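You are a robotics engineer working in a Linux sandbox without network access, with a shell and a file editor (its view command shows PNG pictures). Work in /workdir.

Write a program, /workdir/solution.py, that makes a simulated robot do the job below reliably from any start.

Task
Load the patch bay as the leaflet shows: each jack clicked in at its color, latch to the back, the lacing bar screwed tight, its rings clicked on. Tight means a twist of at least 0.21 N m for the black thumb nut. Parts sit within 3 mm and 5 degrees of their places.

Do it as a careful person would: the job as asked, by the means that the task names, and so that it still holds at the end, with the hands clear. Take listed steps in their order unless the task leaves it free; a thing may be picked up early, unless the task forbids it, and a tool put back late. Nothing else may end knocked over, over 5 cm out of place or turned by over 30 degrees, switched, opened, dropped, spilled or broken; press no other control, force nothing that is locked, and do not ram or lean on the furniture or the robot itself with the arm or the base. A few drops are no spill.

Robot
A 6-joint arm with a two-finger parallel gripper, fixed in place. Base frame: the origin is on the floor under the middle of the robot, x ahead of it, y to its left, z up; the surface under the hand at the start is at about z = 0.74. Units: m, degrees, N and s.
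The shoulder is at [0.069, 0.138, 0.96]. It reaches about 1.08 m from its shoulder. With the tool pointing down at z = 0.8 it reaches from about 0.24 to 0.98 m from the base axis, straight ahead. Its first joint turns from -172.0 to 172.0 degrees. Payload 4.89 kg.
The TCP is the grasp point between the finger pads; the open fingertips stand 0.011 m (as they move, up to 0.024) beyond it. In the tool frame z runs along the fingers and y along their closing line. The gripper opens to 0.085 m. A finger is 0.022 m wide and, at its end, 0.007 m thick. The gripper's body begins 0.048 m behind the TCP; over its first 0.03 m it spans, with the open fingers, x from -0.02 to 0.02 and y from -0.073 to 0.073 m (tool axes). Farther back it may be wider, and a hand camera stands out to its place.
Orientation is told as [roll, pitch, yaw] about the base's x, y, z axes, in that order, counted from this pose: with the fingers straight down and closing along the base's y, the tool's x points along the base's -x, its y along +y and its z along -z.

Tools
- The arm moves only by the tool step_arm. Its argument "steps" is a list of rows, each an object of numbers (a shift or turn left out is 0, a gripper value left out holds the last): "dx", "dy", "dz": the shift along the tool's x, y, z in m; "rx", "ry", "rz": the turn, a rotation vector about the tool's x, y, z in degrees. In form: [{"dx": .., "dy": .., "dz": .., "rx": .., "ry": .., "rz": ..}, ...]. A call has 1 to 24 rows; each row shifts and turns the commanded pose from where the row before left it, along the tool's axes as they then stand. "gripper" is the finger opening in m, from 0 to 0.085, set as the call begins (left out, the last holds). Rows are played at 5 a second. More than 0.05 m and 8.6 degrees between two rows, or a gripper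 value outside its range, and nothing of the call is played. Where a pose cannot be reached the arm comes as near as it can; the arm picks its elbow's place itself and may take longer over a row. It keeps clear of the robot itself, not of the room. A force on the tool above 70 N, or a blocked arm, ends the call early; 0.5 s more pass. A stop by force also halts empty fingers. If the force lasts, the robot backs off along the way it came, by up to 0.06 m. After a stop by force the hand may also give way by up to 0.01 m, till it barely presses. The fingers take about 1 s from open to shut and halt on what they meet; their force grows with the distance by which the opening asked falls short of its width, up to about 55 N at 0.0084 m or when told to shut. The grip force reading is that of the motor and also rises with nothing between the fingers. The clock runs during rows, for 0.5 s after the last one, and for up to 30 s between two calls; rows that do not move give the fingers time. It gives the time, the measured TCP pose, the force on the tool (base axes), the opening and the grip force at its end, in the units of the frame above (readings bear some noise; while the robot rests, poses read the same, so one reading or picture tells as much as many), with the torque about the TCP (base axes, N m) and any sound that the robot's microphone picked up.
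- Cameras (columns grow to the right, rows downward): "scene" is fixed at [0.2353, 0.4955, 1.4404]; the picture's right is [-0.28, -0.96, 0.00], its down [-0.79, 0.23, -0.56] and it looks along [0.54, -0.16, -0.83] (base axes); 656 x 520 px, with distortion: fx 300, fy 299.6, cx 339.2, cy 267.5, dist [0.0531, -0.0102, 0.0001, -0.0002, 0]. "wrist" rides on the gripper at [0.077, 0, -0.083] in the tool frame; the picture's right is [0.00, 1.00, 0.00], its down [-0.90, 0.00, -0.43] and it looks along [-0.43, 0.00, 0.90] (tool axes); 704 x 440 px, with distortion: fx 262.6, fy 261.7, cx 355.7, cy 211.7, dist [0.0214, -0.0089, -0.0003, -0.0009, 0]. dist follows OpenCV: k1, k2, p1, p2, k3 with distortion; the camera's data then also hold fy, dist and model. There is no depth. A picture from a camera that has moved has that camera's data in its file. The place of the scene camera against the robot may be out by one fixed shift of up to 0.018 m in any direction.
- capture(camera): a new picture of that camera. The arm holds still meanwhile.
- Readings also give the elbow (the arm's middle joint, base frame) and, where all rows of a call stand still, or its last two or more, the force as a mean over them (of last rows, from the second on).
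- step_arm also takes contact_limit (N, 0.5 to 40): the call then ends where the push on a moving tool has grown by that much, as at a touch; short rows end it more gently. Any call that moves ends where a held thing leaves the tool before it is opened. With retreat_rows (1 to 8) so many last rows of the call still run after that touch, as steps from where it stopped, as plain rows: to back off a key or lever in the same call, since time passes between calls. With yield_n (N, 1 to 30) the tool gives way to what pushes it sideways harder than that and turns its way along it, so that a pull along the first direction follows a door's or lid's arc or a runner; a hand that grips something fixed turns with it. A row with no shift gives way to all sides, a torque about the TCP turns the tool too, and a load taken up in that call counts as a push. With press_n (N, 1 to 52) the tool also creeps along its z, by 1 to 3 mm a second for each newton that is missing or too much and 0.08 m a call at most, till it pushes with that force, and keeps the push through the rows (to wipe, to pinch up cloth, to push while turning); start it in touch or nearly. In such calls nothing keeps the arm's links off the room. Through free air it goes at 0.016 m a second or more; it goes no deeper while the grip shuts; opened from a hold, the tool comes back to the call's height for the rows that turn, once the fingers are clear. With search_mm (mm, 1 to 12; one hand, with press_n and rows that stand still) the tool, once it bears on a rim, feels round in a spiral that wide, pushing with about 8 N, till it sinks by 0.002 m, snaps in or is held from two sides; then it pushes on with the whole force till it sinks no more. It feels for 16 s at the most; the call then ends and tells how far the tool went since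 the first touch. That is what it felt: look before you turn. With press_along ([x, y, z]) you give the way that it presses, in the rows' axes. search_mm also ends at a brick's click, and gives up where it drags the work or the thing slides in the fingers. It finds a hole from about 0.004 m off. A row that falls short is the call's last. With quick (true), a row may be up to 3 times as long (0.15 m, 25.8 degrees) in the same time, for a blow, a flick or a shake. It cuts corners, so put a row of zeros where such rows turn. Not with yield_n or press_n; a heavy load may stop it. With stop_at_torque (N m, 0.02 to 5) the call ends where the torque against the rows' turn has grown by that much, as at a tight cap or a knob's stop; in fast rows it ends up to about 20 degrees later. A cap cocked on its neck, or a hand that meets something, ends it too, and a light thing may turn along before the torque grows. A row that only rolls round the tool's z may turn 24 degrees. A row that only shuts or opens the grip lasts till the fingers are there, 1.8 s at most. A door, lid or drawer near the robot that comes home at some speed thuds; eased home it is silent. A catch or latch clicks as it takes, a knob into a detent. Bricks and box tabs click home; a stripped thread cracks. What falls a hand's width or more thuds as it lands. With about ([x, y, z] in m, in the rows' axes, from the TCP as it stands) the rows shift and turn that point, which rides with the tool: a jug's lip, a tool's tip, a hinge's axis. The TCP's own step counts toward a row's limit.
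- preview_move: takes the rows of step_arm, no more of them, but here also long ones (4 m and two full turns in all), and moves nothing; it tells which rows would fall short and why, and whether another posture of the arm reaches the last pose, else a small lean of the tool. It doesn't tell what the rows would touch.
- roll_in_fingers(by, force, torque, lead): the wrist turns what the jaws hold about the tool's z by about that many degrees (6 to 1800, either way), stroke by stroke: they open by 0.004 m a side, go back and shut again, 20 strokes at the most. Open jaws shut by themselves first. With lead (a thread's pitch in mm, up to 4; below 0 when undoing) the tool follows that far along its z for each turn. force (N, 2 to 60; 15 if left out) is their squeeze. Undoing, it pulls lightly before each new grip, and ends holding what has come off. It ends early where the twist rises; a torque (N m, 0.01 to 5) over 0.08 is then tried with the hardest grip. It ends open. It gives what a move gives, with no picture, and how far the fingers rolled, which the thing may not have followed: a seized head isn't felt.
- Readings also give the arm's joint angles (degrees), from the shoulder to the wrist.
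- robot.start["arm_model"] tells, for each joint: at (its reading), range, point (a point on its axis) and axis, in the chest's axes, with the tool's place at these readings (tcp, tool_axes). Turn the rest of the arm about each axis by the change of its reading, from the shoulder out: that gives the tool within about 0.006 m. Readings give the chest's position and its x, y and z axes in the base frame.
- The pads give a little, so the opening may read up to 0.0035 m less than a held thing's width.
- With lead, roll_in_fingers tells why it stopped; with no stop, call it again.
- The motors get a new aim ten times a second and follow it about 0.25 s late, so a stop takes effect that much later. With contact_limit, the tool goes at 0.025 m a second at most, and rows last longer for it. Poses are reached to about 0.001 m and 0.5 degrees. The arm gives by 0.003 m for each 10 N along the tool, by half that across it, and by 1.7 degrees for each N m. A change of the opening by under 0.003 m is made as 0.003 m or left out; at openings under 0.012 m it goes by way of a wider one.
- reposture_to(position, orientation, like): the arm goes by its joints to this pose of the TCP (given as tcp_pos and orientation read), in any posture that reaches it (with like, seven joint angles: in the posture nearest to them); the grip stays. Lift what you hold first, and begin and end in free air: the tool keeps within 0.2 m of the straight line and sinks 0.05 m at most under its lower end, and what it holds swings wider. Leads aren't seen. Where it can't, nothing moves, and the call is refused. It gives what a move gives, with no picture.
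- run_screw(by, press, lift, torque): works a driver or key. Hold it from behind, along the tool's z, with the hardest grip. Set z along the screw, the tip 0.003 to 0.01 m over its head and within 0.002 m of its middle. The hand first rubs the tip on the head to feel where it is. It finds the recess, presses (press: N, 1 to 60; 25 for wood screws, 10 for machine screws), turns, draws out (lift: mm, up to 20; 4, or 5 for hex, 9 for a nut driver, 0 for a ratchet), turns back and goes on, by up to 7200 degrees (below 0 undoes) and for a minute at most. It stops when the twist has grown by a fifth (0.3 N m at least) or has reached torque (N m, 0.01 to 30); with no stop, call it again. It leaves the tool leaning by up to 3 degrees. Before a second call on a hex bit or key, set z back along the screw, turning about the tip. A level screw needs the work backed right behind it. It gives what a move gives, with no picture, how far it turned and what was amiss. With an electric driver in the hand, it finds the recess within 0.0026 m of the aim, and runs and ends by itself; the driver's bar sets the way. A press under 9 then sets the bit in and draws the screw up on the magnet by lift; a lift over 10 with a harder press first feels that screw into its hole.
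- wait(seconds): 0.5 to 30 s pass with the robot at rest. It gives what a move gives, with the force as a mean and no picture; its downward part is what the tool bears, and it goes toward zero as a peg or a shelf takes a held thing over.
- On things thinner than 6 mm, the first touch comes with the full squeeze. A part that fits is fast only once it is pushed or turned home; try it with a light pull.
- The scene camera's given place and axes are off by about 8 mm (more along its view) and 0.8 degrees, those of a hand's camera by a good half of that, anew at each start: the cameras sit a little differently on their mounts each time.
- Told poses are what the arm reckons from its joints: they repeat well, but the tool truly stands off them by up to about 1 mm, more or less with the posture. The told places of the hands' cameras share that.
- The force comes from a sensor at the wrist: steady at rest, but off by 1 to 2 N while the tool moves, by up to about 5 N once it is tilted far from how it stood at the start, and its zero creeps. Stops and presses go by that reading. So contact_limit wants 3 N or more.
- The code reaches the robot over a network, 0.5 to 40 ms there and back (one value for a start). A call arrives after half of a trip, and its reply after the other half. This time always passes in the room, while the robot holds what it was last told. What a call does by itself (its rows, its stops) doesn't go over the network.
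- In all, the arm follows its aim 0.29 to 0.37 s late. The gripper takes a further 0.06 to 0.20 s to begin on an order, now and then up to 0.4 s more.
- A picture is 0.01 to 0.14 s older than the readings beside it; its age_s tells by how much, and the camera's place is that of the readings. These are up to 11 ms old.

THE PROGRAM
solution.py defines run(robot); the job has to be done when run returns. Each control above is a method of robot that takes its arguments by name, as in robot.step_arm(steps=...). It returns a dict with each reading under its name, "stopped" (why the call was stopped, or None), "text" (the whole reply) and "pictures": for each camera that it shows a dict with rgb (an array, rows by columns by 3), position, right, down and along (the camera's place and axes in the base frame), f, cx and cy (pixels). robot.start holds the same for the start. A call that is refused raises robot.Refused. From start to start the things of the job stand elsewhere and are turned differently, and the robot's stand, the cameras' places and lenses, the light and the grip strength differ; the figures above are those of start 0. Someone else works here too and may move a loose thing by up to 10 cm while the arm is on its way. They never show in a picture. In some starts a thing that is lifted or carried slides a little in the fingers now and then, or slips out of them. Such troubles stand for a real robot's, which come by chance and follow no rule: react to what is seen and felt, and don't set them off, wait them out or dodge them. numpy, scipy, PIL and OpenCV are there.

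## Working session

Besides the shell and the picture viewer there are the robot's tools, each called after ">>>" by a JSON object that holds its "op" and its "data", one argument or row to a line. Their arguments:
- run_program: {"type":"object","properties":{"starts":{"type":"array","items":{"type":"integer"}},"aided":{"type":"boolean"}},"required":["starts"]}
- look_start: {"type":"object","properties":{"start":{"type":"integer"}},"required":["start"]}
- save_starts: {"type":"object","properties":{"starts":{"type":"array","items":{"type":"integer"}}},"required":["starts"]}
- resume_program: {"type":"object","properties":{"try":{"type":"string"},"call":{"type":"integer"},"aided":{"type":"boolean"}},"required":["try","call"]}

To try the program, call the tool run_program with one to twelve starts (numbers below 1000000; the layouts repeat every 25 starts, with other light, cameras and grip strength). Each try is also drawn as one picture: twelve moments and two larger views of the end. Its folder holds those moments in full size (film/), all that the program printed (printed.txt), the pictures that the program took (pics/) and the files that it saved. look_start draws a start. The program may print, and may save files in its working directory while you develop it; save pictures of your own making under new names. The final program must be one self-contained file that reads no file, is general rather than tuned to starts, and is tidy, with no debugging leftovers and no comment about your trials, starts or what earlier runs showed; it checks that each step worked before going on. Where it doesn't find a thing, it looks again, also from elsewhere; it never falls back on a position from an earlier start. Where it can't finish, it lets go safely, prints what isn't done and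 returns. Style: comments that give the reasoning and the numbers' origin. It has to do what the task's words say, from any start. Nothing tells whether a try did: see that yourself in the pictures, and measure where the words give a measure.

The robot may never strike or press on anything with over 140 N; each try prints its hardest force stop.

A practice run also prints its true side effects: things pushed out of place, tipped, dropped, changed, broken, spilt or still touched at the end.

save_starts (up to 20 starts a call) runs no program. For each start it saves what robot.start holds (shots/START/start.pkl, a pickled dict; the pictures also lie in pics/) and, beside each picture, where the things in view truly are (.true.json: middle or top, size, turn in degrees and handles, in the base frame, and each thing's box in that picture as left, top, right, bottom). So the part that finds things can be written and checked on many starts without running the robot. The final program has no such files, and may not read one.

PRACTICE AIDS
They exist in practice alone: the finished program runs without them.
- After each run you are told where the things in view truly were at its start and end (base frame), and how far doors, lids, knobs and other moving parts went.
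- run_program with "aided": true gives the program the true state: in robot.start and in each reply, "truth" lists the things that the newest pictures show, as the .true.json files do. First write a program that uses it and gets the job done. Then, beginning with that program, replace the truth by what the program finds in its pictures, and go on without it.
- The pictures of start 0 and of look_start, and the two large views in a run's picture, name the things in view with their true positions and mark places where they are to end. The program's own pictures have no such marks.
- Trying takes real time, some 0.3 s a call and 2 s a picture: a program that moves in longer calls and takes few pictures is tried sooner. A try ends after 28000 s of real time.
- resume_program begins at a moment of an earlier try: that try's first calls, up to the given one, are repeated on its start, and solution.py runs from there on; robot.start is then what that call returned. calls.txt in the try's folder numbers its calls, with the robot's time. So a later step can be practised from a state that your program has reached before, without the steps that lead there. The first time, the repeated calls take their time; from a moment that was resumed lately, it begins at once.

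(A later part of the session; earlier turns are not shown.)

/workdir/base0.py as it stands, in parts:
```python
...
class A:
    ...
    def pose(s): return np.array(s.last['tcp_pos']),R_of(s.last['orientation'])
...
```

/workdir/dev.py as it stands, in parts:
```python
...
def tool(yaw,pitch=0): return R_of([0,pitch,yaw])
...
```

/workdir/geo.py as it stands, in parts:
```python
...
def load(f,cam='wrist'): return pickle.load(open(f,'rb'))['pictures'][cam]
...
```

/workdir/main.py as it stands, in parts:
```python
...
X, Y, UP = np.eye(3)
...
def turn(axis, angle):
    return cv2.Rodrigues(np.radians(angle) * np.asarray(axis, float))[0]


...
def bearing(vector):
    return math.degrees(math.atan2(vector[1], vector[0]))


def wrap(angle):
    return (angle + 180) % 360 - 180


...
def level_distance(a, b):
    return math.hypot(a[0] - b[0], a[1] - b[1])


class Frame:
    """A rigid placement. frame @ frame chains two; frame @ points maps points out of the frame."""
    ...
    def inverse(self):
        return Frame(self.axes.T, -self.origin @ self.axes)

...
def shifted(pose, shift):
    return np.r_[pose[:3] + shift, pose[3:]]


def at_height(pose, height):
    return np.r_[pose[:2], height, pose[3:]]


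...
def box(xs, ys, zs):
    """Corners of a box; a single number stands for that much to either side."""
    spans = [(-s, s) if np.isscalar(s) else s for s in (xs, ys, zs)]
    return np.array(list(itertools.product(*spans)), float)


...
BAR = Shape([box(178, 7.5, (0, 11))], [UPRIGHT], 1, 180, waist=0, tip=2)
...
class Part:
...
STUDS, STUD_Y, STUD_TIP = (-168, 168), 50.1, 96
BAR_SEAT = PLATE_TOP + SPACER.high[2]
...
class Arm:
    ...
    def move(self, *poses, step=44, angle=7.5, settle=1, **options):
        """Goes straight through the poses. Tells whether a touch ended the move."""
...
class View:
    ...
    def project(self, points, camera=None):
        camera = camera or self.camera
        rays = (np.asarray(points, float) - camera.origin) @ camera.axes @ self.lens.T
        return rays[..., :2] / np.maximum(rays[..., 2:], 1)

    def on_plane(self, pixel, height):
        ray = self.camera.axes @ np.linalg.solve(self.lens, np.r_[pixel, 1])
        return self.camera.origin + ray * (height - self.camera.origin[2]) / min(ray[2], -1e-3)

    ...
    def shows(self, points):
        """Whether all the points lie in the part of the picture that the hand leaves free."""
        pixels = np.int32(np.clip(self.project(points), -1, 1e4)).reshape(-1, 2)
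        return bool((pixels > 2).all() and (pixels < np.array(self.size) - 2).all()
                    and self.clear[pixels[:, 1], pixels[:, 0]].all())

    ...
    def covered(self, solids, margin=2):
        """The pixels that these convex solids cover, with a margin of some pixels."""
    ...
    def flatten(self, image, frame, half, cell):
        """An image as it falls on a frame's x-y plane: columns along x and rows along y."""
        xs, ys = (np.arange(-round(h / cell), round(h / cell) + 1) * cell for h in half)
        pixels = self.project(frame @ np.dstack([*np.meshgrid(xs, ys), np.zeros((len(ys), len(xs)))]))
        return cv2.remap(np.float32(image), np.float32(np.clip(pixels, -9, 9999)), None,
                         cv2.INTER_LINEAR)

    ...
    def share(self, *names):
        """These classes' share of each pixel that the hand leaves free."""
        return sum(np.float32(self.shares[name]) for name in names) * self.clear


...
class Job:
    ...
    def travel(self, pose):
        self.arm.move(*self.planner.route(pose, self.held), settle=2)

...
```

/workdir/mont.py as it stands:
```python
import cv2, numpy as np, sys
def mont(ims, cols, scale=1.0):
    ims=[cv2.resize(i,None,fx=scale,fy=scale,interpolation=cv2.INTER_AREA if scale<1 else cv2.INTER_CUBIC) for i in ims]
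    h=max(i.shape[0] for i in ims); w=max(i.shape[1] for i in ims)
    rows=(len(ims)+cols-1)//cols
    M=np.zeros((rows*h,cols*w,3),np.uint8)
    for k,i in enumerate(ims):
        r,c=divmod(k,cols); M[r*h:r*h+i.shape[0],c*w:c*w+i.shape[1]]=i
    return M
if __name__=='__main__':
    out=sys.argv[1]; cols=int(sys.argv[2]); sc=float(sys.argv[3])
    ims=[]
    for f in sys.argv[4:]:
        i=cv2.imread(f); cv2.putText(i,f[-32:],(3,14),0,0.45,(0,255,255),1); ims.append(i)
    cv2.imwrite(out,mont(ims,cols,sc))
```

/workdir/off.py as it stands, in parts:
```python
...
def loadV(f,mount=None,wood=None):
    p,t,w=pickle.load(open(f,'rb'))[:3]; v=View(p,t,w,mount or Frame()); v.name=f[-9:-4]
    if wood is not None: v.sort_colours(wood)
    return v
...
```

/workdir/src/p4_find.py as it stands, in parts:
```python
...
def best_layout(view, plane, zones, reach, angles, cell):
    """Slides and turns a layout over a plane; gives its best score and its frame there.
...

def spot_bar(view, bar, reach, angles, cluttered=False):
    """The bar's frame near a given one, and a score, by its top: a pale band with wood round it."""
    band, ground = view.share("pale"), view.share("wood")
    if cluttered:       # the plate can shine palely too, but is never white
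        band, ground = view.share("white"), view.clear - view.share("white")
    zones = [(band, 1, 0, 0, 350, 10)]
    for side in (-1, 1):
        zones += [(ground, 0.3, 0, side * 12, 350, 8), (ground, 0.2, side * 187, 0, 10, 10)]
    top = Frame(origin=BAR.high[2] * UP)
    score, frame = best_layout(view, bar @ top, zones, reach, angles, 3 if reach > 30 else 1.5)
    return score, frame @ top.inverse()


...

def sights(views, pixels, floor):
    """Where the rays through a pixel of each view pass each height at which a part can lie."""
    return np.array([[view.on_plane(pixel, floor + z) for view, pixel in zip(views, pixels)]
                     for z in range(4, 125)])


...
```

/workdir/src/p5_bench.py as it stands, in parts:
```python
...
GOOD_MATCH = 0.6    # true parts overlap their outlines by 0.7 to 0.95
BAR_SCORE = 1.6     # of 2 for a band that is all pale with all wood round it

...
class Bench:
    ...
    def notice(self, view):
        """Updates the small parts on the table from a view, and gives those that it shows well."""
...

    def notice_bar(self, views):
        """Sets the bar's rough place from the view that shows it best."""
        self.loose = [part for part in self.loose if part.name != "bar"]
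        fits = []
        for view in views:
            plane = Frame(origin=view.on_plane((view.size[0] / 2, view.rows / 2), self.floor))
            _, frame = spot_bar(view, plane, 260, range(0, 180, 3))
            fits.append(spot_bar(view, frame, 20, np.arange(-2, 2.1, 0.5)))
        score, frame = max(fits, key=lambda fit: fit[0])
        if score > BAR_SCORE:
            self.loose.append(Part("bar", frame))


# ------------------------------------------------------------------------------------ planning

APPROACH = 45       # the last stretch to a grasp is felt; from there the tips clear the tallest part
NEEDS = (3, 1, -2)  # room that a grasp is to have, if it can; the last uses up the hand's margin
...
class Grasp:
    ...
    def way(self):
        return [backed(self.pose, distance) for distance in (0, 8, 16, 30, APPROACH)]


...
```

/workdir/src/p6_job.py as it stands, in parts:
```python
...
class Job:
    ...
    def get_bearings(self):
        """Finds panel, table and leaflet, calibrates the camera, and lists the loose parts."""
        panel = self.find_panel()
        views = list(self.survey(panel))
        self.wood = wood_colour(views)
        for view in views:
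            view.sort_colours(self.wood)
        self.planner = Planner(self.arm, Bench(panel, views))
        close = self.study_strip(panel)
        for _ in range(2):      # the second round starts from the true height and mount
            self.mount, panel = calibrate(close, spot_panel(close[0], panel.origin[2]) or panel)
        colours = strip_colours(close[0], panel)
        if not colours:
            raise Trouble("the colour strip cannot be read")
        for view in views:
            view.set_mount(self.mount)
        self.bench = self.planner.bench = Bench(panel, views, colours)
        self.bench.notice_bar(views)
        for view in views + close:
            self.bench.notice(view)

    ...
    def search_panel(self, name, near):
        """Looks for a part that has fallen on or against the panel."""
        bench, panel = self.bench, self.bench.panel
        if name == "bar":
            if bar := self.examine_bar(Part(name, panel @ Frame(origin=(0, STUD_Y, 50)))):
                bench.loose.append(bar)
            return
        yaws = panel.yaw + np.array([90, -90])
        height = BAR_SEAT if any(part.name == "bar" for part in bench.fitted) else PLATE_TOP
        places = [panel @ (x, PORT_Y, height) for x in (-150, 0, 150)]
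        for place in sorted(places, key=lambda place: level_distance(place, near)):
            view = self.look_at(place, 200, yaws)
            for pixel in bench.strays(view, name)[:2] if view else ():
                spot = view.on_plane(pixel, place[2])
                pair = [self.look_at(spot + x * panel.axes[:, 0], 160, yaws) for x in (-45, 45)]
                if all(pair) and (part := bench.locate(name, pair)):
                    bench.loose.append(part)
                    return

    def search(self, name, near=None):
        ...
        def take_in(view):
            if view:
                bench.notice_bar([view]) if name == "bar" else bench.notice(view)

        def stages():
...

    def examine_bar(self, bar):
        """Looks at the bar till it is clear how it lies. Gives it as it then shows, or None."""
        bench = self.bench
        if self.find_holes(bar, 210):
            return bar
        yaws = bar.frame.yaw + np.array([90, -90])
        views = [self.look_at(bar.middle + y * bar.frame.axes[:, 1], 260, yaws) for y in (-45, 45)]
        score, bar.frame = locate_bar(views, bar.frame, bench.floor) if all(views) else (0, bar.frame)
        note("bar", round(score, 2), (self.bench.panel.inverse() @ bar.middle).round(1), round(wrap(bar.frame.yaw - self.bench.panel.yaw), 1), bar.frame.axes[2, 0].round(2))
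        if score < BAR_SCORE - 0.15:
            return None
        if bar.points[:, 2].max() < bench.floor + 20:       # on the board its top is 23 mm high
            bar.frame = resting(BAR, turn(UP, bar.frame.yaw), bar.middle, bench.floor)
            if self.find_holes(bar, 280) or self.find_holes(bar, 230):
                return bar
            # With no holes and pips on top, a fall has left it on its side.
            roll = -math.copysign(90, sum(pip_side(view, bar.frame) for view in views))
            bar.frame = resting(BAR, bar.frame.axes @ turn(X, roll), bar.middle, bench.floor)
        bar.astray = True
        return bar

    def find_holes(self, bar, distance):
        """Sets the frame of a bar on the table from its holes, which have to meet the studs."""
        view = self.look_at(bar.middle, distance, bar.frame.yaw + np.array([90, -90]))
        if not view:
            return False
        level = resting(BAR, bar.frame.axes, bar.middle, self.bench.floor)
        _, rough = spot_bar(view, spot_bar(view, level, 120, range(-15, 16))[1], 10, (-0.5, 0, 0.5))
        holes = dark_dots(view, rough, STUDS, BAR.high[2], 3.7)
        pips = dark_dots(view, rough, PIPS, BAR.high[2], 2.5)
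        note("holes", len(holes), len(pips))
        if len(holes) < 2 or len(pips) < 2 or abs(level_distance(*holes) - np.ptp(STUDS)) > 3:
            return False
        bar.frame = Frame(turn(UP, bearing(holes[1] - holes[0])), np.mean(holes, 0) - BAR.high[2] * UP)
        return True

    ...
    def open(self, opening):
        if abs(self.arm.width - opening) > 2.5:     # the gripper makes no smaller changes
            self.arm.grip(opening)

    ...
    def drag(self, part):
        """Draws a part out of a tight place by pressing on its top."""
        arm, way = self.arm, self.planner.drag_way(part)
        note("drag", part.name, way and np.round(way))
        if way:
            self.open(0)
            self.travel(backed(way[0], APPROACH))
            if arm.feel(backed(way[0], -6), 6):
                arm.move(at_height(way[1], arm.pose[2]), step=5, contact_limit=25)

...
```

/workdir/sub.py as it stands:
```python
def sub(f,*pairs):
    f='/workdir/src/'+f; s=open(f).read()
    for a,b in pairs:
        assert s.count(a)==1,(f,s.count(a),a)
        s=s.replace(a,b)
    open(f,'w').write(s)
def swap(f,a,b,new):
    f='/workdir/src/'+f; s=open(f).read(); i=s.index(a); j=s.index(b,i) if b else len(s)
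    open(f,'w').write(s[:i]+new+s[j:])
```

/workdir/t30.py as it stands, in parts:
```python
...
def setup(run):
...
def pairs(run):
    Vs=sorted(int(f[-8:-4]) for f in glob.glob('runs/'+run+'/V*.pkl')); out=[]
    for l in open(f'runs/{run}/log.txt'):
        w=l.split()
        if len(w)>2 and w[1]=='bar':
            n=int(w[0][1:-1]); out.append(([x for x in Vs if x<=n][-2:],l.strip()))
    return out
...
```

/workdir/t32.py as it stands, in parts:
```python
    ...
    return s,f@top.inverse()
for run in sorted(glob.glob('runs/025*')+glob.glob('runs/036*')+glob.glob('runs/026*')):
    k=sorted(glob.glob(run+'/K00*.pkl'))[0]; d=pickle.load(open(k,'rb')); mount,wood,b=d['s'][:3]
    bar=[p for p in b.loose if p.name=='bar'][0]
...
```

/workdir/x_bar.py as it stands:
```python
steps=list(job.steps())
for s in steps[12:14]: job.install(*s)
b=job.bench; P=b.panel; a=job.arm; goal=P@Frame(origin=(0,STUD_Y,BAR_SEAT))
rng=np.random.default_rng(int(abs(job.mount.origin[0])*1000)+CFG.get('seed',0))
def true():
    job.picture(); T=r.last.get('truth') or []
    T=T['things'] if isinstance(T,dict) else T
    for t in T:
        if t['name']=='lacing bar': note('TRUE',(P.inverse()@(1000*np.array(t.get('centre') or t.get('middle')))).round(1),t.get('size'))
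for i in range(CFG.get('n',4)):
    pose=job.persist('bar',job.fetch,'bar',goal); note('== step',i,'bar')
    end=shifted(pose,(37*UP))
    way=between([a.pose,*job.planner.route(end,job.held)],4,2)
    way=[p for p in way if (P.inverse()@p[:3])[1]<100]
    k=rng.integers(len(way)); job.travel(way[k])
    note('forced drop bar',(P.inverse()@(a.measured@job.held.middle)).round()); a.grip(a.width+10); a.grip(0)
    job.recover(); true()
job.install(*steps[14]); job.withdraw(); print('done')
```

```bash
cd /workdir; cat sub.py; cat > e.py <<'E'
from sub import *
swap('p4_find.py','def spot_bar(','def sights(','')
swap('p5_bench.py','    def notice_bar(','\n\n# ---------------------------------------------------------------------------------','''    def spot_bar(self, view, bar, reach, angles):
        """The bar's frame near a given one, and a score, by its top: a narrow white band."""
        white = view.share("white") * ~view.covered([self.leaflet[0] @ self.leaflet[1]])
        zones, top = [(white, 1, 0, 0, 350, 12)], Frame(origin=BAR.high[2] * UP)
        for side in (-1, 1):
            zones += [(white, -0.6, 0, side * 14, 350, 10), (white, -0.15, side * 187, 0, 10, 10)]
        score, frame = best_layout(view, bar @ top, zones, reach, angles, 3 if reach > 30 else 1.5)
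        return score, frame @ top.inverse()

    def rough_bar(self, views):
        """The bar as if it lay on the table, from the view that shows it best; or None."""
        fits = []
        for view in views:
            plane = Frame(origin=view.on_plane((view.size[0] / 2, view.rows / 2), self.floor))
            _, frame = self.spot_bar(view, plane, 260, range(0, 180, 3))
            fits.append(self.spot_bar(view, frame, 20, np.arange(-2, 2.1, 0.5)))
        score, frame = max(fits, key=lambda fit: fit[0])
        return Part("bar", frame) if score > BAR_SCORE else None

    def locate_bar(self, views, bar):
        """The bar's frame and a score from views to both sides of it, which tell how high it is."""
        for reach, angles in ((100, range(-30, 31, 2)), (30, range(-3, 4)), (15, (-0.5, 0, 0.5))):
            scores, frames = zip(*(self.spot_bar(view, bar, reach, angles) for view in views))
            ends = []
            for top in ((x, 0, BAR.high[2]) for x in (-130, 130)):
                pixels = [view.project(frame @ top) for view, frame in zip(views, frames)]
                rays = sights(views, pixels, self.floor)
                apart = np.abs((rays[:, 0] - rays[:, 1]) @ bar.axes[:, 1])
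                ends.append(rays[apart.argmin()].mean(0))
            slope = math.degrees(math.atan2(ends[1][2] - ends[0][2], level_distance(*ends)))
            axes = turn(UP, bearing(ends[1] - ends[0])) @ turn(Y, -slope)
            bar = Frame(axes, np.mean(ends, axis=0) - BAR.high[2] * axes[:, 2])
        return min(scores), bar
''')
sub('p5_bench.py',("BAR_SCORE = 1.6     # of 2 for a band that is all pale with all wood round it","BAR_SCORE = 0.52    # the whole bar scores 0.9, and the edges of other white things under 0.5"))
sub('p6_job.py',("""        self.bench.notice_bar(views)
""","""        self.bench.loose += filter(None, [self.bench.rough_bar(views)])
"""),
("""            if bar := self.examine_bar(Part(name, panel @ Frame(origin=(0, STUD_Y, 50)))):
                bench.loose.append(bar)
            return
""","""            return self.list_bar(Part(name, panel @ Frame(origin=(0, STUD_Y, BAR_SEAT - 20))))
"""),
("""            if view:
                bench.notice_bar([view]) if name == "bar" else bench.notice(view)
""","""            if view:
                self.list_bar(bench.rough_bar([view])) if name == "bar" else bench.notice(view)
"""),
("""    def examine_bar(self, bar):""","""    def list_bar(self, guess):
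        if guess and (bar := self.examine_bar(guess)):
            self.bench.loose.append(bar)

    def examine_bar(self, bar):"""),
("locate_bar(views, bar.frame, bench.floor)","bench.locate_bar(views, bar.frame)"),
("if score < BAR_SCORE - 0.15:","if score < BAR_SCORE:"),
("""        _, rough = spot_bar(view, spot_bar(view, level, 120, range(-15, 16))[1], 10, (-0.5, 0, 0.5))
""","""        _, rough = self.bench.spot_bar(view, level, 120, range(-15, 16))
        _, rough = self.bench.spot_bar(view, rough, 10, (-0.5, 0, 0.5))
"""),
("arm.move(at_height(way[1], arm.pose[2]), step=5, contact_limit=25)","arm.move(at_height(way[1], arm.pose[2]), step=5, press_n=8)"),
)
E
python e.py && ./build.sh && cat > t31.py <<'E'
from t30 import *
import sys
for run in sys.argv[1:]:
    mount,wood,b=setup(run); P=b.panel
    print(run,[l.split('TRUE')[1][:22] for l in open(f'runs/{run}/log.txt') if 'TRUE' in l])
    for ns,l in pairs(run)[:8]:
        V=[loadV(f'runs/{run}/V%04d.pkl'%n,mount,wood) for n in ns]
        c=np.mean([v.on_plane((355,120),b.floor+30) for v in V],0)
        s,f=b.locate_bar(V,Frame(turn(UP,V[0].tool.yaw+90),c))
        print('  ',ns,round(s,2),(P.inverse()@(f@(0,0,11))).round(1),round(wrap(f.yaw-P.yaw+90)%180-90,1),f.axes[2,0].round(2),end=' |')
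    print()
E
python t31.py 038_start0 038_start15 038_start18 038_start2 038_start7 039_start7 039_start15 039_start18
```

```text
def sub(f,*pairs):
    f='/workdir/src/'+f; s=open(f).read()
    for a,b in pairs:
        assert s.count(a)==1,(f,s.count(a),a)
        s=s.replace(a,b)
    open(f,'w').write(s)
def swap(f,a,b,new):
    f='/workdir/src/'+f; s=open(f).read(); i=s.index(a); j=s.index(b,i) if b else len(s)
    open(f,'w').write(s[:i]+new+s[j:])
038_start0 [' [ 0.6 49.5 82.8] [0.3']
   [68, 70] 0.96 [-82.4 134.8  11. ] 6.8 0.0 |   [88, 90] 0.51 [ 5.  50.4 73. ] -0.4 0.03 |   [121, 123] 0.66 [-8.7 48.3 75. ] -0.2 0.02 |   [196, 198] 0.71 [ 1.1 48.7 78. ] -0.1 0.02 |
038_start15 [' [ 0.  49.4 81.6] [0.3']
   [75, 77] 0.93 [ -2.7 117.9  11. ] 0.2 0.0 |   [95, 97] 0.76 [-4.7 49.3 82. ] 0.0 0.0 |   [120, 123] 0.72 [-1.8 48.5 79.5] 0.3 -0.01 |   [182, 185] 0.78 [-0.1 49.  81. ] 0.2 0.0 |
038_start18 [' [-8.1 84.2 52.6] [0.3']
   [70, 72] 0.96 [-64.4 156.4  12. ] -2.1 0.0 |   [83, 85] 0.96 [  0.5 160.5  11. ] 7.5 0.0 |   [103, 105] 0.82 [-8.1 84.9 55. ] 11.4 -0.25 |   [122, 124] 0.6 [27.  98.8 45.5] 12.8 0.24 |   [128, 130] 0.82 [-1.2 90.8 54. ] 13.6 0.24 |   [134, 136] 0.82 [-1.9 91.6 52.5] 13.3 0.23 |   [140, 142] 0.82 [-1.7 91.1 54. ] 13.3 0.24 |   [146, 148] 0.82 [-1.7 91.1 54.5] 13.4 0.23 |
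038_start2 [' [-16.8 145.3   7.8] [', ' [ -8.3 134.    6.8] [', ' [181.9 136.5   6.8] [']
   [80, 82] 0.96 [-20.9 146.9  11. ] 4.0 0.0 |   [100, 102] 0.95 [-16.5 145.6  12. ] 5.4 0.0 |   [113, 115] 0.96 [ 59.8 160.3  11. ] 10.9 0.0 |   [125, 127] 0.96 [-18.2 160.5  11.5] 16.6 0.0 |   [144, 146] 0.02 [66.5 73.9 56. ] 3.3 -0.36 |   [165, 167] 0.91 [ -7.8 136.2  14. ] 1.4 0.0 |   [180, 182] 0.95 [ -7.4 139.3  14. ] 1.5 0.0 |   [194, 196] 0.93 [ -7.4 157.9  15. ] 2.0 0.0 |
038_start7 [' [-1.3 49.1 82.4] [0.3']
   [75, 77] 0.94 [-20.8 178.6  11.5] 2.2 -0.0 |   [91, 93] 0.93 [-20.9 178.6  11. ] 1.9 0.0 |   [111, 113] 0.68 [-5.8 49.3 77. ] 0.1 -0.02 |   [135, 137] 0.66 [-5.9 49.3 75. ] 0.2 0.02 |   [202, 204] 0.64 [-10.   49.2  75. ] 0.1 0.0 |
039_start7 [' [ -0.7 109.2   7.4] [', ' [237.9 -28.1   7.4] [', ' [300.1 -11.    8.4] [', ' [158.1 -67.2   7.4] [']
   [86, 88] 0.59 [  1.8 110.8   4. ] -0.3 0.0 |   [106, 108] 0.97 [315.9 -23.8  14. ] 17.4 0.0 |   [142, 144] 0.97 [237.6 -27.1  15. ] 14.3 0.0 |   [193, 195] 0.05 [ 36.2  26.5 124. ] -0.1 0.0 |   [201, 203] 0.95 [158.5 -69.2  14. ] -3.3 0.0 |
039_start15 [' [ -0.9 118.4   6.6] [', ' [264.2 -91.4   7.6] [']
   [95, 97] 0.96 [ -0.7 120.9  14. ] -0.1 0.0 |   [115, 117] 0.94 [ -0.7 123.9  14.5] -0.1 0.0 |   [151, 153] 0.79 [269.8 -78.6  12. ] 66.7 -0.01 |   [191, 194] 0.05 [15.4 14.8 38. ] -13.1 0.24 |   [255, 258] 0.05 [30.5 22.6 18. ] -23.0 0.0 |
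039_start18 [' [-16.6  77.1  19.6] [']
   [88, 90] 0.84 [-17.2  77.4  22. ] -0.8 0.0 |   [105, 107] 0.88 [-19.8  77.2  21.5] -0.9 0.0 |   [121, 123] 0.9 [-20.2  77.2  23. ] -0.8 0.0 |   [137, 139] 0.88 [-19.   77.3  21.5] -0.8 0.0 |   [153, 155] 0.91 [-20.  78.  23.] -0.7 0.0 |   [170, 172] 0.91 [-19.2  78.1  22. ] -0.9 0.0 |
```

```bash
cd /workdir; python - <<'E'
s=open('x_bar.py').read()
s=s.replace("way=[p for p in way if (P.inverse()@p[:3])[1]<100]\n    k=rng.integers(len(way)); job.travel(way[k])","way=[p for p in way if 20<(P.inverse()@p[:3])[1]<100 and abs((P.inverse()@p[:3])[0])<150] or way[-5:]\n    k=rng.integers(len(way)); job.travel(way[k] if rng.random()>0.2 else shifted(pose,15*UP))")
open('x_bar.py','w').write(s)
E
echo '{"exp":"x_bar.py","n":4,"quiet":1}' > cfg.json; cat x_bar.py | tail -9
```

```text
for i in range(CFG.get('n',4)):
    pose=job.persist('bar',job.fetch,'bar',goal); note('== step',i,'bar')
    end=shifted(pose,(37*UP))
    way=between([a.pose,*job.planner.route(end,job.held)],4,2)
    way=[p for p in way if 20<(P.inverse()@p[:3])[1]<100 and abs((P.inverse()@p[:3])[0])<150] or way[-5:]
    k=rng.integers(len(way)); job.travel(way[k] if rng.random()>0.2 else shifted(pose,15*UP))
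    note('forced drop bar',(P.inverse()@(a.measured@job.held.middle)).round()); a.grip(a.width+10); a.grip(0)
    job.recover(); true()
job.install(*steps[14]); job.withdraw(); print('done')
```

>>> {"op": "run_program", "data": {
  "starts": [0,2,7,15,18],
  "aided": true
}}

```text
start 0: the program ran to its end; ended at 405 s after 212 calls; force stops 0; side effects: none; picture: runs/040_start0/film.png
truly, at the start (base frame, m): lacing bar middle [0.747, 0.482, 0.748], turned -83.0 degrees; bar spacer middle [0.465, 0.464, 0.761], turned -88.0 degrees; bar spacer middle [0.68, -0.062, 0.761], turned -142.0 degrees; blue network jack middle [0.474, 0.229, 0.748], turned -103.0 degrees; blue network jack middle [0.546, 0.727, 0.748], turned 66.0 degrees; yellow network jack middle [0.452, 0.622, 0.748], turned 46.0 degrees; blue network jack middle [0.544, 0.449, 0.748], turned 119.0 degrees; cream coax coupler middle [0.465, 0.41, 0.748], turned -43.0 degrees; red network jack middle [0.421, 0.205, 0.748], turned -114.0 degrees; green network jack middle [0.523, 0.337, 0.748], turned -105.0 degrees; blue network jack middle [0.38, 0.665, 0.748], turned -179.0 degrees; yellow network jack middle [0.55, 0.562, 0.748], turned -134.0 degrees; cream coax coupler middle [0.468, 0.685, 0.748], turned 59.0 degrees; red network jack middle [0.456, 0.123, 0.748], turned 114.0 degrees; green network jack middle [0.53, 0.194, 0.748], turned -106.0 degrees; black thumb nut middle [0.655, 0.72, 0.749], turned -120.0 degrees
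truly, at the end (base frame, m): lacing bar middle [0.662, 0.4, 0.822], turned -90.0 degrees; bar spacer middle [0.663, 0.568, 0.793], turned -88.0 degrees; bar spacer middle [0.663, 0.232, 0.793], turned -137.0 degrees; blue network jack middle [0.474, 0.229, 0.748], turned -103.0 degrees; blue network jack middle [0.546, 0.727, 0.748], turned 66.0 degrees; yellow network jack middle [0.452, 0.622, 0.748], turned 46.0 degrees; blue network jack middle [0.544, 0.449, 0.748], turned 119.0 degrees; cream coax coupler middle [0.465, 0.41, 0.748], turned -43.0 degrees; red network jack middle [0.421, 0.205, 0.748], turned -114.0 degrees; green network jack middle [0.523, 0.337, 0.748], turned -105.0 degrees; blue network jack middle [0.38, 0.665, 0.748], turned -179.0 degrees; yellow network jack middle [0.55, 0.562, 0.748], turned -134.0 degrees; cream coax coupler middle [0.468, 0.685, 0.748], turned 59.0 degrees; red network jack middle [0.456, 0.123, 0.748], turned 114.0 degrees; green network jack middle [0.53, 0.194, 0.748], turned -106.0 degrees; black thumb nut middle [0.655, 0.72, 0.749], turned -120.0 degrees

start 2: the program ran to its end; ended at 414 s after 212 calls; force stops 0; side effects: none; picture: runs/040_start2/film.png
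truly, at the start (base frame, m): lacing bar middle [0.309, 0.764, 0.748], turned 139.0 degrees; bar spacer middle [0.137, 0.972, 0.761], turned -158.0 degrees; bar spacer middle [0.388, 0.449, 0.761], turned -171.0 degrees; blue network jack middle [0.126, 0.488, 0.748], turned -138.0 degrees; blue network jack middle [-0.005, 0.77, 0.748], turned 166.0 degrees; yellow network jack middle [-0.065, 0.694, 0.748], turned -120.0 degrees; blue network jack middle [0.155, 0.586, 0.748], turned 57.0 degrees; cream coax coupler middle [0.302, 0.338, 0.748], turned 89.0 degrees; red network jack middle [0.333, 0.404, 0.757], turned -46.0 degrees; green network jack middle [0.227, 0.466, 0.748], turned -50.0 degrees; blue network jack middle [-0.087, 0.745, 0.757], turned -57.0 degrees; yellow network jack middle [0.108, 0.627, 0.748], turned 14.0 degrees; cream coax coupler middle [0.095, 0.522, 0.748], turned -151.0 degrees; red network jack middle [0.376, 0.395, 0.748], turned -141.0 degrees; green network jack middle [0.174, 0.434, 0.748], turned 114.0 degrees; black thumb nut middle [-0.068, 0.802, 0.749], turned -58.0 degrees
truly, at the end (base frame, m): lacing bar middle [0.256, 0.681, 0.822], turned 135.0 degrees; bar spacer middle [0.374, 0.562, 0.793], turned 157.0 degrees; bar spacer middle [0.138, 0.799, 0.793], turned -156.0 degrees; blue network jack middle [0.126, 0.488, 0.748], turned -138.0 degrees; blue network jack middle [-0.005, 0.77, 0.748], turned 166.0 degrees; yellow network jack middle [-0.065, 0.694, 0.748], turned -120.0 degrees; blue network jack middle [0.155, 0.586, 0.748], turned 57.0 degrees; cream coax coupler middle [0.302, 0.338, 0.748], turned 89.0 degrees; red network jack middle [0.333, 0.404, 0.757], turned -46.0 degrees; green network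 jack middle [0.227, 0.466, 0.748], turned -50.0 degrees; blue network jack middle [-0.087, 0.745, 0.757], turned -57.0 degrees; yellow network jack middle [0.108, 0.627, 0.748], turned 14.0 degrees; cream coax coupler middle [0.095, 0.522, 0.748], turned -151.0 degrees; red network jack middle [0.376, 0.395, 0.748], turned -141.0 degrees; green network jack middle [0.174, 0.434, 0.748], turned 114.0 degrees; black thumb nut middle [-0.068, 0.802, 0.749], turned -58.0 degrees

start 7: the program ran to its end; ended at 396 s after 212 calls; force stops 0; side effects: none; picture: runs/040_start7/film.png
truly, at the start (base frame, m): lacing bar middle [0.403, 0.786, 0.748], turned 137.0 degrees; bar spacer middle [0.074, 0.752, 0.761], turned 85.0 degrees; bar spacer middle [0.648, 0.428, 0.761], turned 38.0 degrees; blue network jack middle [0.192, 0.568, 0.748], turned 143.0 degrees; blue network jack middle [0.092, 0.808, 0.748], turned -20.0 degrees; yellow network jack middle [0.042, 0.64, 0.748], turned 2.0 degrees; blue network jack middle [0.233, 0.616, 0.748], turned -118.0 degrees; cream coax coupler middle [0.424, 0.388, 0.748], turned 138.0 degrees; red network jack middle [0.251, 0.418, 0.748], turned -66.0 degrees; green network jack middle [0.295, 0.534, 0.748], turned 13.0 degrees; yellow network jack middle [0.157, 0.628, 0.748], turned -62.0 degrees; cream coax coupler middle [0.113, 0.911, 0.748], turned -17.0 degrees; red network jack middle [0.391, 0.287, 0.748], turned 102.0 degrees; green network jack middle [0.229, 0.508, 0.748], turned -80.0 degrees; black thumb nut middle [0.246, 0.96, 0.749], turned -178.0 degrees; black thumb nut middle [0.579, 0.468, 0.749], turned -167.0 degrees
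truly, at the end (base frame, m): lacing bar middle [0.327, 0.681, 0.822], turned 135.0 degrees; bar spacer middle [0.446, 0.561, 0.793], turned 100.0 degrees; blue network jack middle [0.192, 0.568, 0.748], turned 143.0 degrees; blue network jack middle [0.092, 0.808, 0.748], turned -20.0 degrees; yellow network jack middle [0.042, 0.64, 0.748], turned 2.0 degrees; blue network jack middle [0.233, 0.616, 0.748], turned -118.0 degrees; cream coax coupler middle [0.424, 0.388, 0.748], turned 138.0 degrees; red network jack middle [0.251, 0.418, 0.748], turned -66.0 degrees; green network jack middle [0.295, 0.534, 0.748], turned 13.0 degrees; blue network jack middle [-0.003, 0.881, 0.748], turned 110.0 degrees; yellow network jack middle [0.157, 0.628, 0.748], turned -62.0 degrees; cream coax coupler middle [0.113, 0.911, 0.748], turned -17.0 degrees; red network jack middle [0.391, 0.287, 0.748], turned 102.0 degrees; green network jack middle [0.229, 0.508, 0.748], turned -80.0 degrees; black thumb nut middle [0.579, 0.468, 0.749], turned -167.0 degrees; cable ring middle [0.1, 0.977, 0.752], turned 136.0 degrees

start 15: the program ran to its end; ended at 393 s after 201 calls; force stops 0; side effects: none; picture: runs/040_start15/film.png
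truly, at the start (base frame, m): lacing bar middle [0.88, 0.353, 0.748], turned -89.0 degrees; bar spacer middle [0.939, 0.417, 0.761], turned -106.0 degrees; bar spacer middle [0.965, 0.14, 0.761], turned -45.0 degrees; blue network jack middle [0.697, 0.207, 0.748], turned -61.0 degrees; blue network jack middle [0.639, 0.687, 0.748], turned 152.0 degrees; yellow network jack middle [0.668, 0.424, 0.748], turned 171.0 degrees; blue network jack middle [0.607, 0.448, 0.748], turned -152.0 degrees; cream coax coupler middle [0.676, 0.322, 0.748], turned 174.0 degrees; red network jack middle [0.582, 0.091, 0.748], turned 89.0 degrees; green network jack middle [0.641, 0.375, 0.748], turned 20.0 degrees; blue network jack middle [0.677, 0.598, 0.748], turned -177.0 degrees; yellow network jack middle [0.716, 0.503, 0.748], turned -153.0 degrees; cream coax coupler middle [0.633, 0.494, 0.748], turned -2.0 degrees; red network jack middle [0.64, -0.008, 0.748], turned 70.0 degrees; green network jack middle [0.657, 0.122, 0.748], turned -88.0 degrees; black thumb nut middle [0.923, 0.477, 0.749], turned -171.0 degrees
truly, at the end (base frame, m): lacing bar middle [0.813, 0.35, 0.822], turned 90.0 degrees; bar spacer middle [0.813, 0.518, 0.793], turned -141.0 degrees; bar spacer middle [0.812, 0.181, 0.793], turned -52.0 degrees; blue network jack middle [0.687, 0.207, 0.748], turned -80.0 degrees; blue network jack middle [0.639, 0.687, 0.748], turned 152.0 degrees; yellow network jack middle [0.668, 0.424, 0.748], turned 171.0 degrees; blue network jack middle [0.607, 0.448, 0.748], turned -152.0 degrees; cream coax coupler middle [0.676, 0.322, 0.748], turned 174.0 degrees; red network jack middle [0.582, 0.091, 0.748], turned 89.0 degrees; green network jack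 middle [0.641, 0.375, 0.748], turned 20.0 degrees; blue network jack middle [0.677, 0.598, 0.748], turned -177.0 degrees; yellow network jack middle [0.664, 0.512, 0.748], turned -153.0 degrees; cream coax coupler middle [0.626, 0.492, 0.748], turned -2.0 degrees; red network jack middle [0.64, -0.008, 0.748], turned 70.0 degrees; green network jack middle [0.657, 0.122, 0.748], turned -88.0 degrees; black thumb nut middle [0.923, 0.477, 0.749], turned -171.0 degrees

start 18: the program ran to its end; ended at 525 s after 275 calls; force stops 0; side effects: none; picture: runs/040_start18/film.png
truly, at the start (base frame, m): lacing bar middle [0.639, 0.448, 0.748], turned -47.0 degrees; bar spacer middle [0.277, 0.328, 0.761], turned -129.0 degrees; bar spacer middle [0.587, 0.033, 0.761], turned -103.0 degrees; blue network jack middle [0.649, 0.115, 0.748], turned 66.0 degrees; blue network jack middle [0.447, 0.549, 0.748], turned -91.0 degrees; yellow network jack middle [0.307, 0.268, 0.748], turned 175.0 degrees; blue network jack middle [0.485, 0.193, 0.748], turned -45.0 degrees; cream coax coupler middle [0.507, 0.242, 0.748], turned 124.0 degrees; red network jack middle [0.739, -0.007, 0.748], turned -99.0 degrees; green network jack middle [0.679, 0.037, 0.748], turned -35.0 degrees; blue network jack middle [0.264, 0.395, 0.748], turned -13.0 degrees; yellow network jack middle [0.42, 0.231, 0.748], turned 39.0 degrees; cream coax coupler middle [0.286, 0.656, 0.748], turned -173.0 degrees; red network jack middle [0.625, -0.009, 0.748], turned 83.0 degrees; green network jack middle [0.587, 0.105, 0.748], turned -43.0 degrees; black thumb nut middle [0.354, 0.359, 0.749], turned 61.0 degrees
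truly, at the end (base frame, m): lacing bar middle [0.61, 0.328, 0.822], turned -45.0 degrees; bar spacer middle [0.728, 0.208, 0.793], turned -143.0 degrees; bar spacer middle [0.491, 0.446, 0.793], turned -120.0 degrees; blue network jack middle [0.649, 0.115, 0.748], turned 66.0 degrees; blue network jack middle [0.447, 0.549, 0.748], turned -91.0 degrees; yellow network jack middle [0.307, 0.268, 0.748], turned 175.0 degrees; blue network jack middle [0.485, 0.193, 0.748], turned -45.0 degrees; cream coax coupler middle [0.507, 0.242, 0.748], turned 124.0 degrees; red network jack middle [0.739, -0.007, 0.748], turned -99.0 degrees; green network jack middle [0.679, 0.037, 0.748], turned -35.0 degrees; blue network jack middle [0.264, 0.395, 0.748], turned -13.0 degrees; yellow network jack middle [0.42, 0.231, 0.748], turned 39.0 degrees; cream coax coupler middle [0.286, 0.656, 0.748], turned -173.0 degrees; red network jack middle [0.625, -0.009, 0.748], turned 83.0 degrees; green network jack middle [0.587, 0.105, 0.748], turned -43.0 degrees; black thumb nut middle [0.354, 0.359, 0.749], turned 61.0 degrees
```

```bash
cd /workdir; python lg.py 040 800
```

```text
## 040_start0 steps 4 [212] !! done
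   [73]STEP 0 bar [74]FD[-22 72 120 ] TRUE [-25.4 74.5 20.6] [0.356, 0.015, 0.016] holes 1 1 bar 0.75 [-25.9 74.6 16.5] 178.4 0.0 [88]S0 drag bar [[689. 427. 785. 0. 0. 0.] !!the move ended early (it fell short) holes 0 0 bar 0.91 [-27.6 106.3 9.5] 179.9 0.0 holes 0 0 holes 0 0 [106]S0 [110]ba.stand 12.1 holes 2 3 [121]ba.fit 14.8
   [122]STEP 1 bar [123]FD[ 36 64 120 ] TRUE [ 45.6 138.4 8.6] [0.356, 0.015, 0.016] holes 2 3 [133]S0 holes 2 3 [139]ba.fit 14.8
   [140]STEP 2 bar [141]FD[-1 50 94 ] TRUE [ 0.5 50.5 82.6] [0.356, 0.015, 0.016] holes 0 0 bar 0.62 [ 3.6 49.4 70. ] -179.9 -0.03 [155]S0 [159]ba.stand 14.8 holes 2 3 [170]ba.fit 14.8
   [171]STEP 3 bar [172]FD[ -0 62 120 ] TRUE [ -1.4 141.5 7.6] [0.356, 0.015, 0.016] holes 0 0 bar 0.94 [ -3.1 138.6 7.5] -177.1 0.0 holes 0 0 holes 0 0 [190]S0 [194]ba.stand 12.1 holes 2 3 [205]ba.fit 14.8 !![212] !! done
## 040_start15 steps 4 [201] !! done
   [80]STEP 0 bar [81]FD[-0 50 94 ] TRUE [-1. 50.5 81.5] [0.356, 0.015, 0.016] holes 0 0 bar 0.78 [-15. 50.6 77.5] -180.0 0.0 [95]S0 [99]ba.stand 14.7 holes 2 3 [109]ba.fit 14.7
   [110]STEP 1 bar [111]FD[ 3 43 116 ] TRUE [ 8. -48.5 6.5] [0.356, 0.015, 0.016] holes 0 0 bar 0.95 [ 9.1 -50.5 8. ] 177.5 0.0 holes 0 0 holes 0 0 [129]S0 [133]ba.stand 12.0 holes 2 3 [144]ba.fit 14.7
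   [145]STEP 2 bar [146]FD[ 51 56 120 ] TRUE [59. 93.5 35.5] [0.356, 0.015, 0.016] holes 0 1 bar 0.85 [60.8 93.6 32.5] 151.4 -0.13 [160]S0 [164]ba.stand 14.7 holes 2 3 [174]ba.fit 14.7
   [175]STEP 3 bar [177]FD[ 4 44 117 ] TRUE [ 7. -37.5 7.5] [0.356, 0.015, 0.016] holes 2 3 [188]S0 holes 2 3 [194]ba.fit 14.7 !![201] !! done
## 040_start18 steps 4 [275] !! done
   [75]STEP 0 bar [76]FD[ -3 57 120 ] TRUE [-5.4 77. 18.4] [0.356, 0.015, 0.016] holes 0 0 bar 0.81 [-3.3 75.4 21.5] 178.9 0.0 [91]S0 drag bar [[628. 350. 791. 45. 0. 0.] !!the move ended early (it fell short) holes 0 0 bar 0.91 [ -4.3 104.8 9.5] 177.4 0.0 holes 0 0 holes 0 0 [110]S0 [114]ba.stand 11.9 holes 2 3 [125]ba.fit 15.0
   [126]STEP 1 bar [127]FD[-31 75 114 ] TRUE [-27.2 130.1 6.4] [0.356, 0.015, 0.016] holes 0 0 bar 0.88 [-26.8 132.5 9.5] 178.4 0.0 holes 0 0 holes 0 0 [145]S0 [149]ba.stand 11.9 holes 2 3 [161]ba.fit 15.0
   [162]STEP 2 bar [163]FD[-57 99 112 ] TRUE [-51.2 138.6 6.4] [0.356, 0.015, 0.016] holes 2 0 bar 0.86 [-53.4 142. 5. ] 172.4 -0.03 holes 2 0 holes 2 0 [181]S0 [185]ba.stand 0.0 !!the grip is 0.0 mm wide, not 11.0 holes 0 0 bar 0.87 [-44.4 208.3 8.5] 177.9 -0.02 holes 0 0 holes 0 0 [201]S0 drag bar [[688. 468. 779. 45. 0. 0.] !!there was no room to take the part holes 0 0 bar 0.97 [-43. 160.3 7.5] -176.6 0.0 holes 0 0 holes 0 0 [221]S0 [225]ba.stand 11.9 holes 2 3 [237]ba.fit 15.0
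   [238]STEP 3 bar [239]FD[-0 50 96 ] TRUE [ 0.3 50.1 81.4] [0.356, 0.015, 0.016] holes 0 0 bar 0.83 [-8.6 50.7 77.5] 179.9 0.0 [254]S0 [258]ba.stand 15.0 holes 2 3 [268]ba.fit 15.0 !![275] !! done
## 040_start2 steps 4 [212] !! done
   [83]STEP 0 bar [84]FD[-0 50 94 ] TRUE [-1.7 49.9 82. ] [0.356, 0.015, 0.016] holes 0 0 bar 0.66 [-6.8 49.7 75. ] 180.0 0.03 [98]S0 [102]ba.stand 14.8 holes 2 3 [112]ba.fit 15.2
   [113]STEP 1 bar [114]FD[ 0 50 117 ] TRUE [-1. 49.2 82. ] [0.356, 0.015, 0.016] holes 0 0 bar 0.67 [-6.2 49.6 74.5] 180.0 0.03 [128]S0 [132]ba.stand 15.2 holes 2 3 [142]ba.fit 14.8
   [143]STEP 2 bar [144]FD[ 2 96 120 ] TRUE [ -1.1 107.2 8. ] [0.356, 0.015, 0.016] holes 2 3 [154]S0 holes 2 3 [160]ba.shift 14.8 holes 2 3 [169]ba.fit 14.8
   [170]STEP 3 bar [171]FD[ 11 79 120 ] TRUE [ 8.8 114.3 7. ] [0.356, 0.015, 0.016] holes 0 0 bar 0.85 [ 10.4 116.9 9.5] -177.9 0.0 holes 0 0 holes 0 0 [189]S0 [193]ba.stand 12.0 holes 2 3 [205]ba.fit 15.2 !![212] !! done
## 040_start7 steps 4 [212] !! done
   [78]STEP 0 bar [79]FD[-1 50 95 ] TRUE [-1.3 50.5 82.4] [0.356, 0.015, 0.016] holes 0 0 bar 0.68 [-12.2 50.3 73. ] -179.9 -0.03 [93]S0 [97]ba.stand 14.9 holes 2 3 [107]ba.fit 14.9
   [108]STEP 1 bar [109]FD[ 0 50 94 ] TRUE [-1.3 50.5 82.4] [0.356, 0.015, 0.016] holes 0 1 bar 0.69 [-10. 50.5 73. ] -179.8 -0.02 [123]S0 [127]ba.stand 14.9 !!DROP holes 2 3 [136]S0 holes 2 3 [142]ba.fit 15.1
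   [143]STEP 2 bar [144]FD[ 15 83 120 ] TRUE [14.9 68.2 20.4] [0.356, 0.015, 0.016] holes 1 0 bar 0.86 [21.2 69.2 16.5] -177.9 0.0 [158]S0 drag bar [[359. 681. 785. 45. 0. 0.] !!the move ended early (it fell short) holes 2 3 [169]S0 holes 2 3 [175]ba.fit 14.9
   [176]STEP 3 bar [177]FD[ 0 50 119 ] TRUE [-1.3 50.5 82.4] [0.356, 0.015, 0.016] holes 0 1 bar 0.65 [-9.7 50.5 71. ] -179.8 -0.02 [191]S0 [195]ba.stand 14.9 holes 2 3 [205]ba.fit 14.9 !![212] !! done
```

```bash
cd /workdir; rm -rf src_040; cp -r src src_040; echo '{}' > cfg.json; cat > t33.py <<'E'
from off import *
ims=[]
for run in sorted(glob.glob('runs/025*')+glob.glob('runs/036*')+glob.glob('runs/026*')+glob.glob('runs/023*')+glob.glob('runs/027*')):
    lay=int(run.split('start')[1])%25
    if lay in [l for l,_ in ims]: continue
    ks=sorted(glob.glob(run+'/K00*.pkl'))
    if not ks: continue
    try: mount,wood,b=pickle.load(open(ks[0],'rb'))['s'][:3]; L=b.leaflet[0]
    except Exception as e: continue
    F=L@Frame(turn(X,90),(0,0,150)); best=None
    for f in sorted(glob.glob(run+'/V*.pkl'))[:26]:
        v=loadV(f,mount)
        if v.shows(F@box(190,130,0)):
            s=-(v.camera.origin-F.origin)@F.axes[:,2]; d=np.linalg.norm(v.camera.origin-F.origin); q=abs(s)/d**3
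            if best is None or q>best[0]: best=(q,v)
    if best:
        im=best[1].flatten(best[1].rgb,F,(215,155),1.2)[::-1,:,::-1].clip(0,255).astype('u1').copy(); cv2.putText(im,str(lay),(3,14),0,0.5,(0,0,255),1); ims.append((lay,im))
print([l for l,_ in ims]); cv2.imwrite('v/a.png',mont([i for _,i in sorted(ims,key=lambda t:t[0])][:20],5,1))
E
python t33.py
```

```text
[]Traceback (most recent call last):
  File "/workdir/t33.py", line 18, in <module>
    print([l for l,_ in ims]); cv2.imwrite('v/a.png',mont([i for _,i in sorted(ims,key=lambda t:t[0])][:20],5,1))
                                                     ~~~~^^^^^^^^^^^^^^^^^^^^^^^^^^^^^^^^^^^^^^^^^^^^^^^^^^^^^^^
  File "/workdir/mont.py", line 4, in mont
    h=max(i.shape[0] for i in ims); w=max(i.shape[1] for i in ims)
ValueError: max() iterable argument is empty
```

```bash
cd /workdir; python - <<'E'
s=open('t33.py').read()
s=s.replace("""        if v.shows(F@box(190,130,0)):
            s=-(v.camera.origin-F.origin)@F.axes[:,2]; d=np.linalg.norm(v.camera.origin-F.origin); q=abs(s)/d**3
""","""        if True:
            q=v.flatten(v.clear,F,(215,155),8).mean()
""")
open('t33.py','w').write(s)
E
python t33.py
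```

```text
[13, 14, 15, 16, 17, 18, 19, 0, 10, 2, 7, 9, 1, 3, 4, 5, 6, 11, 12]
```

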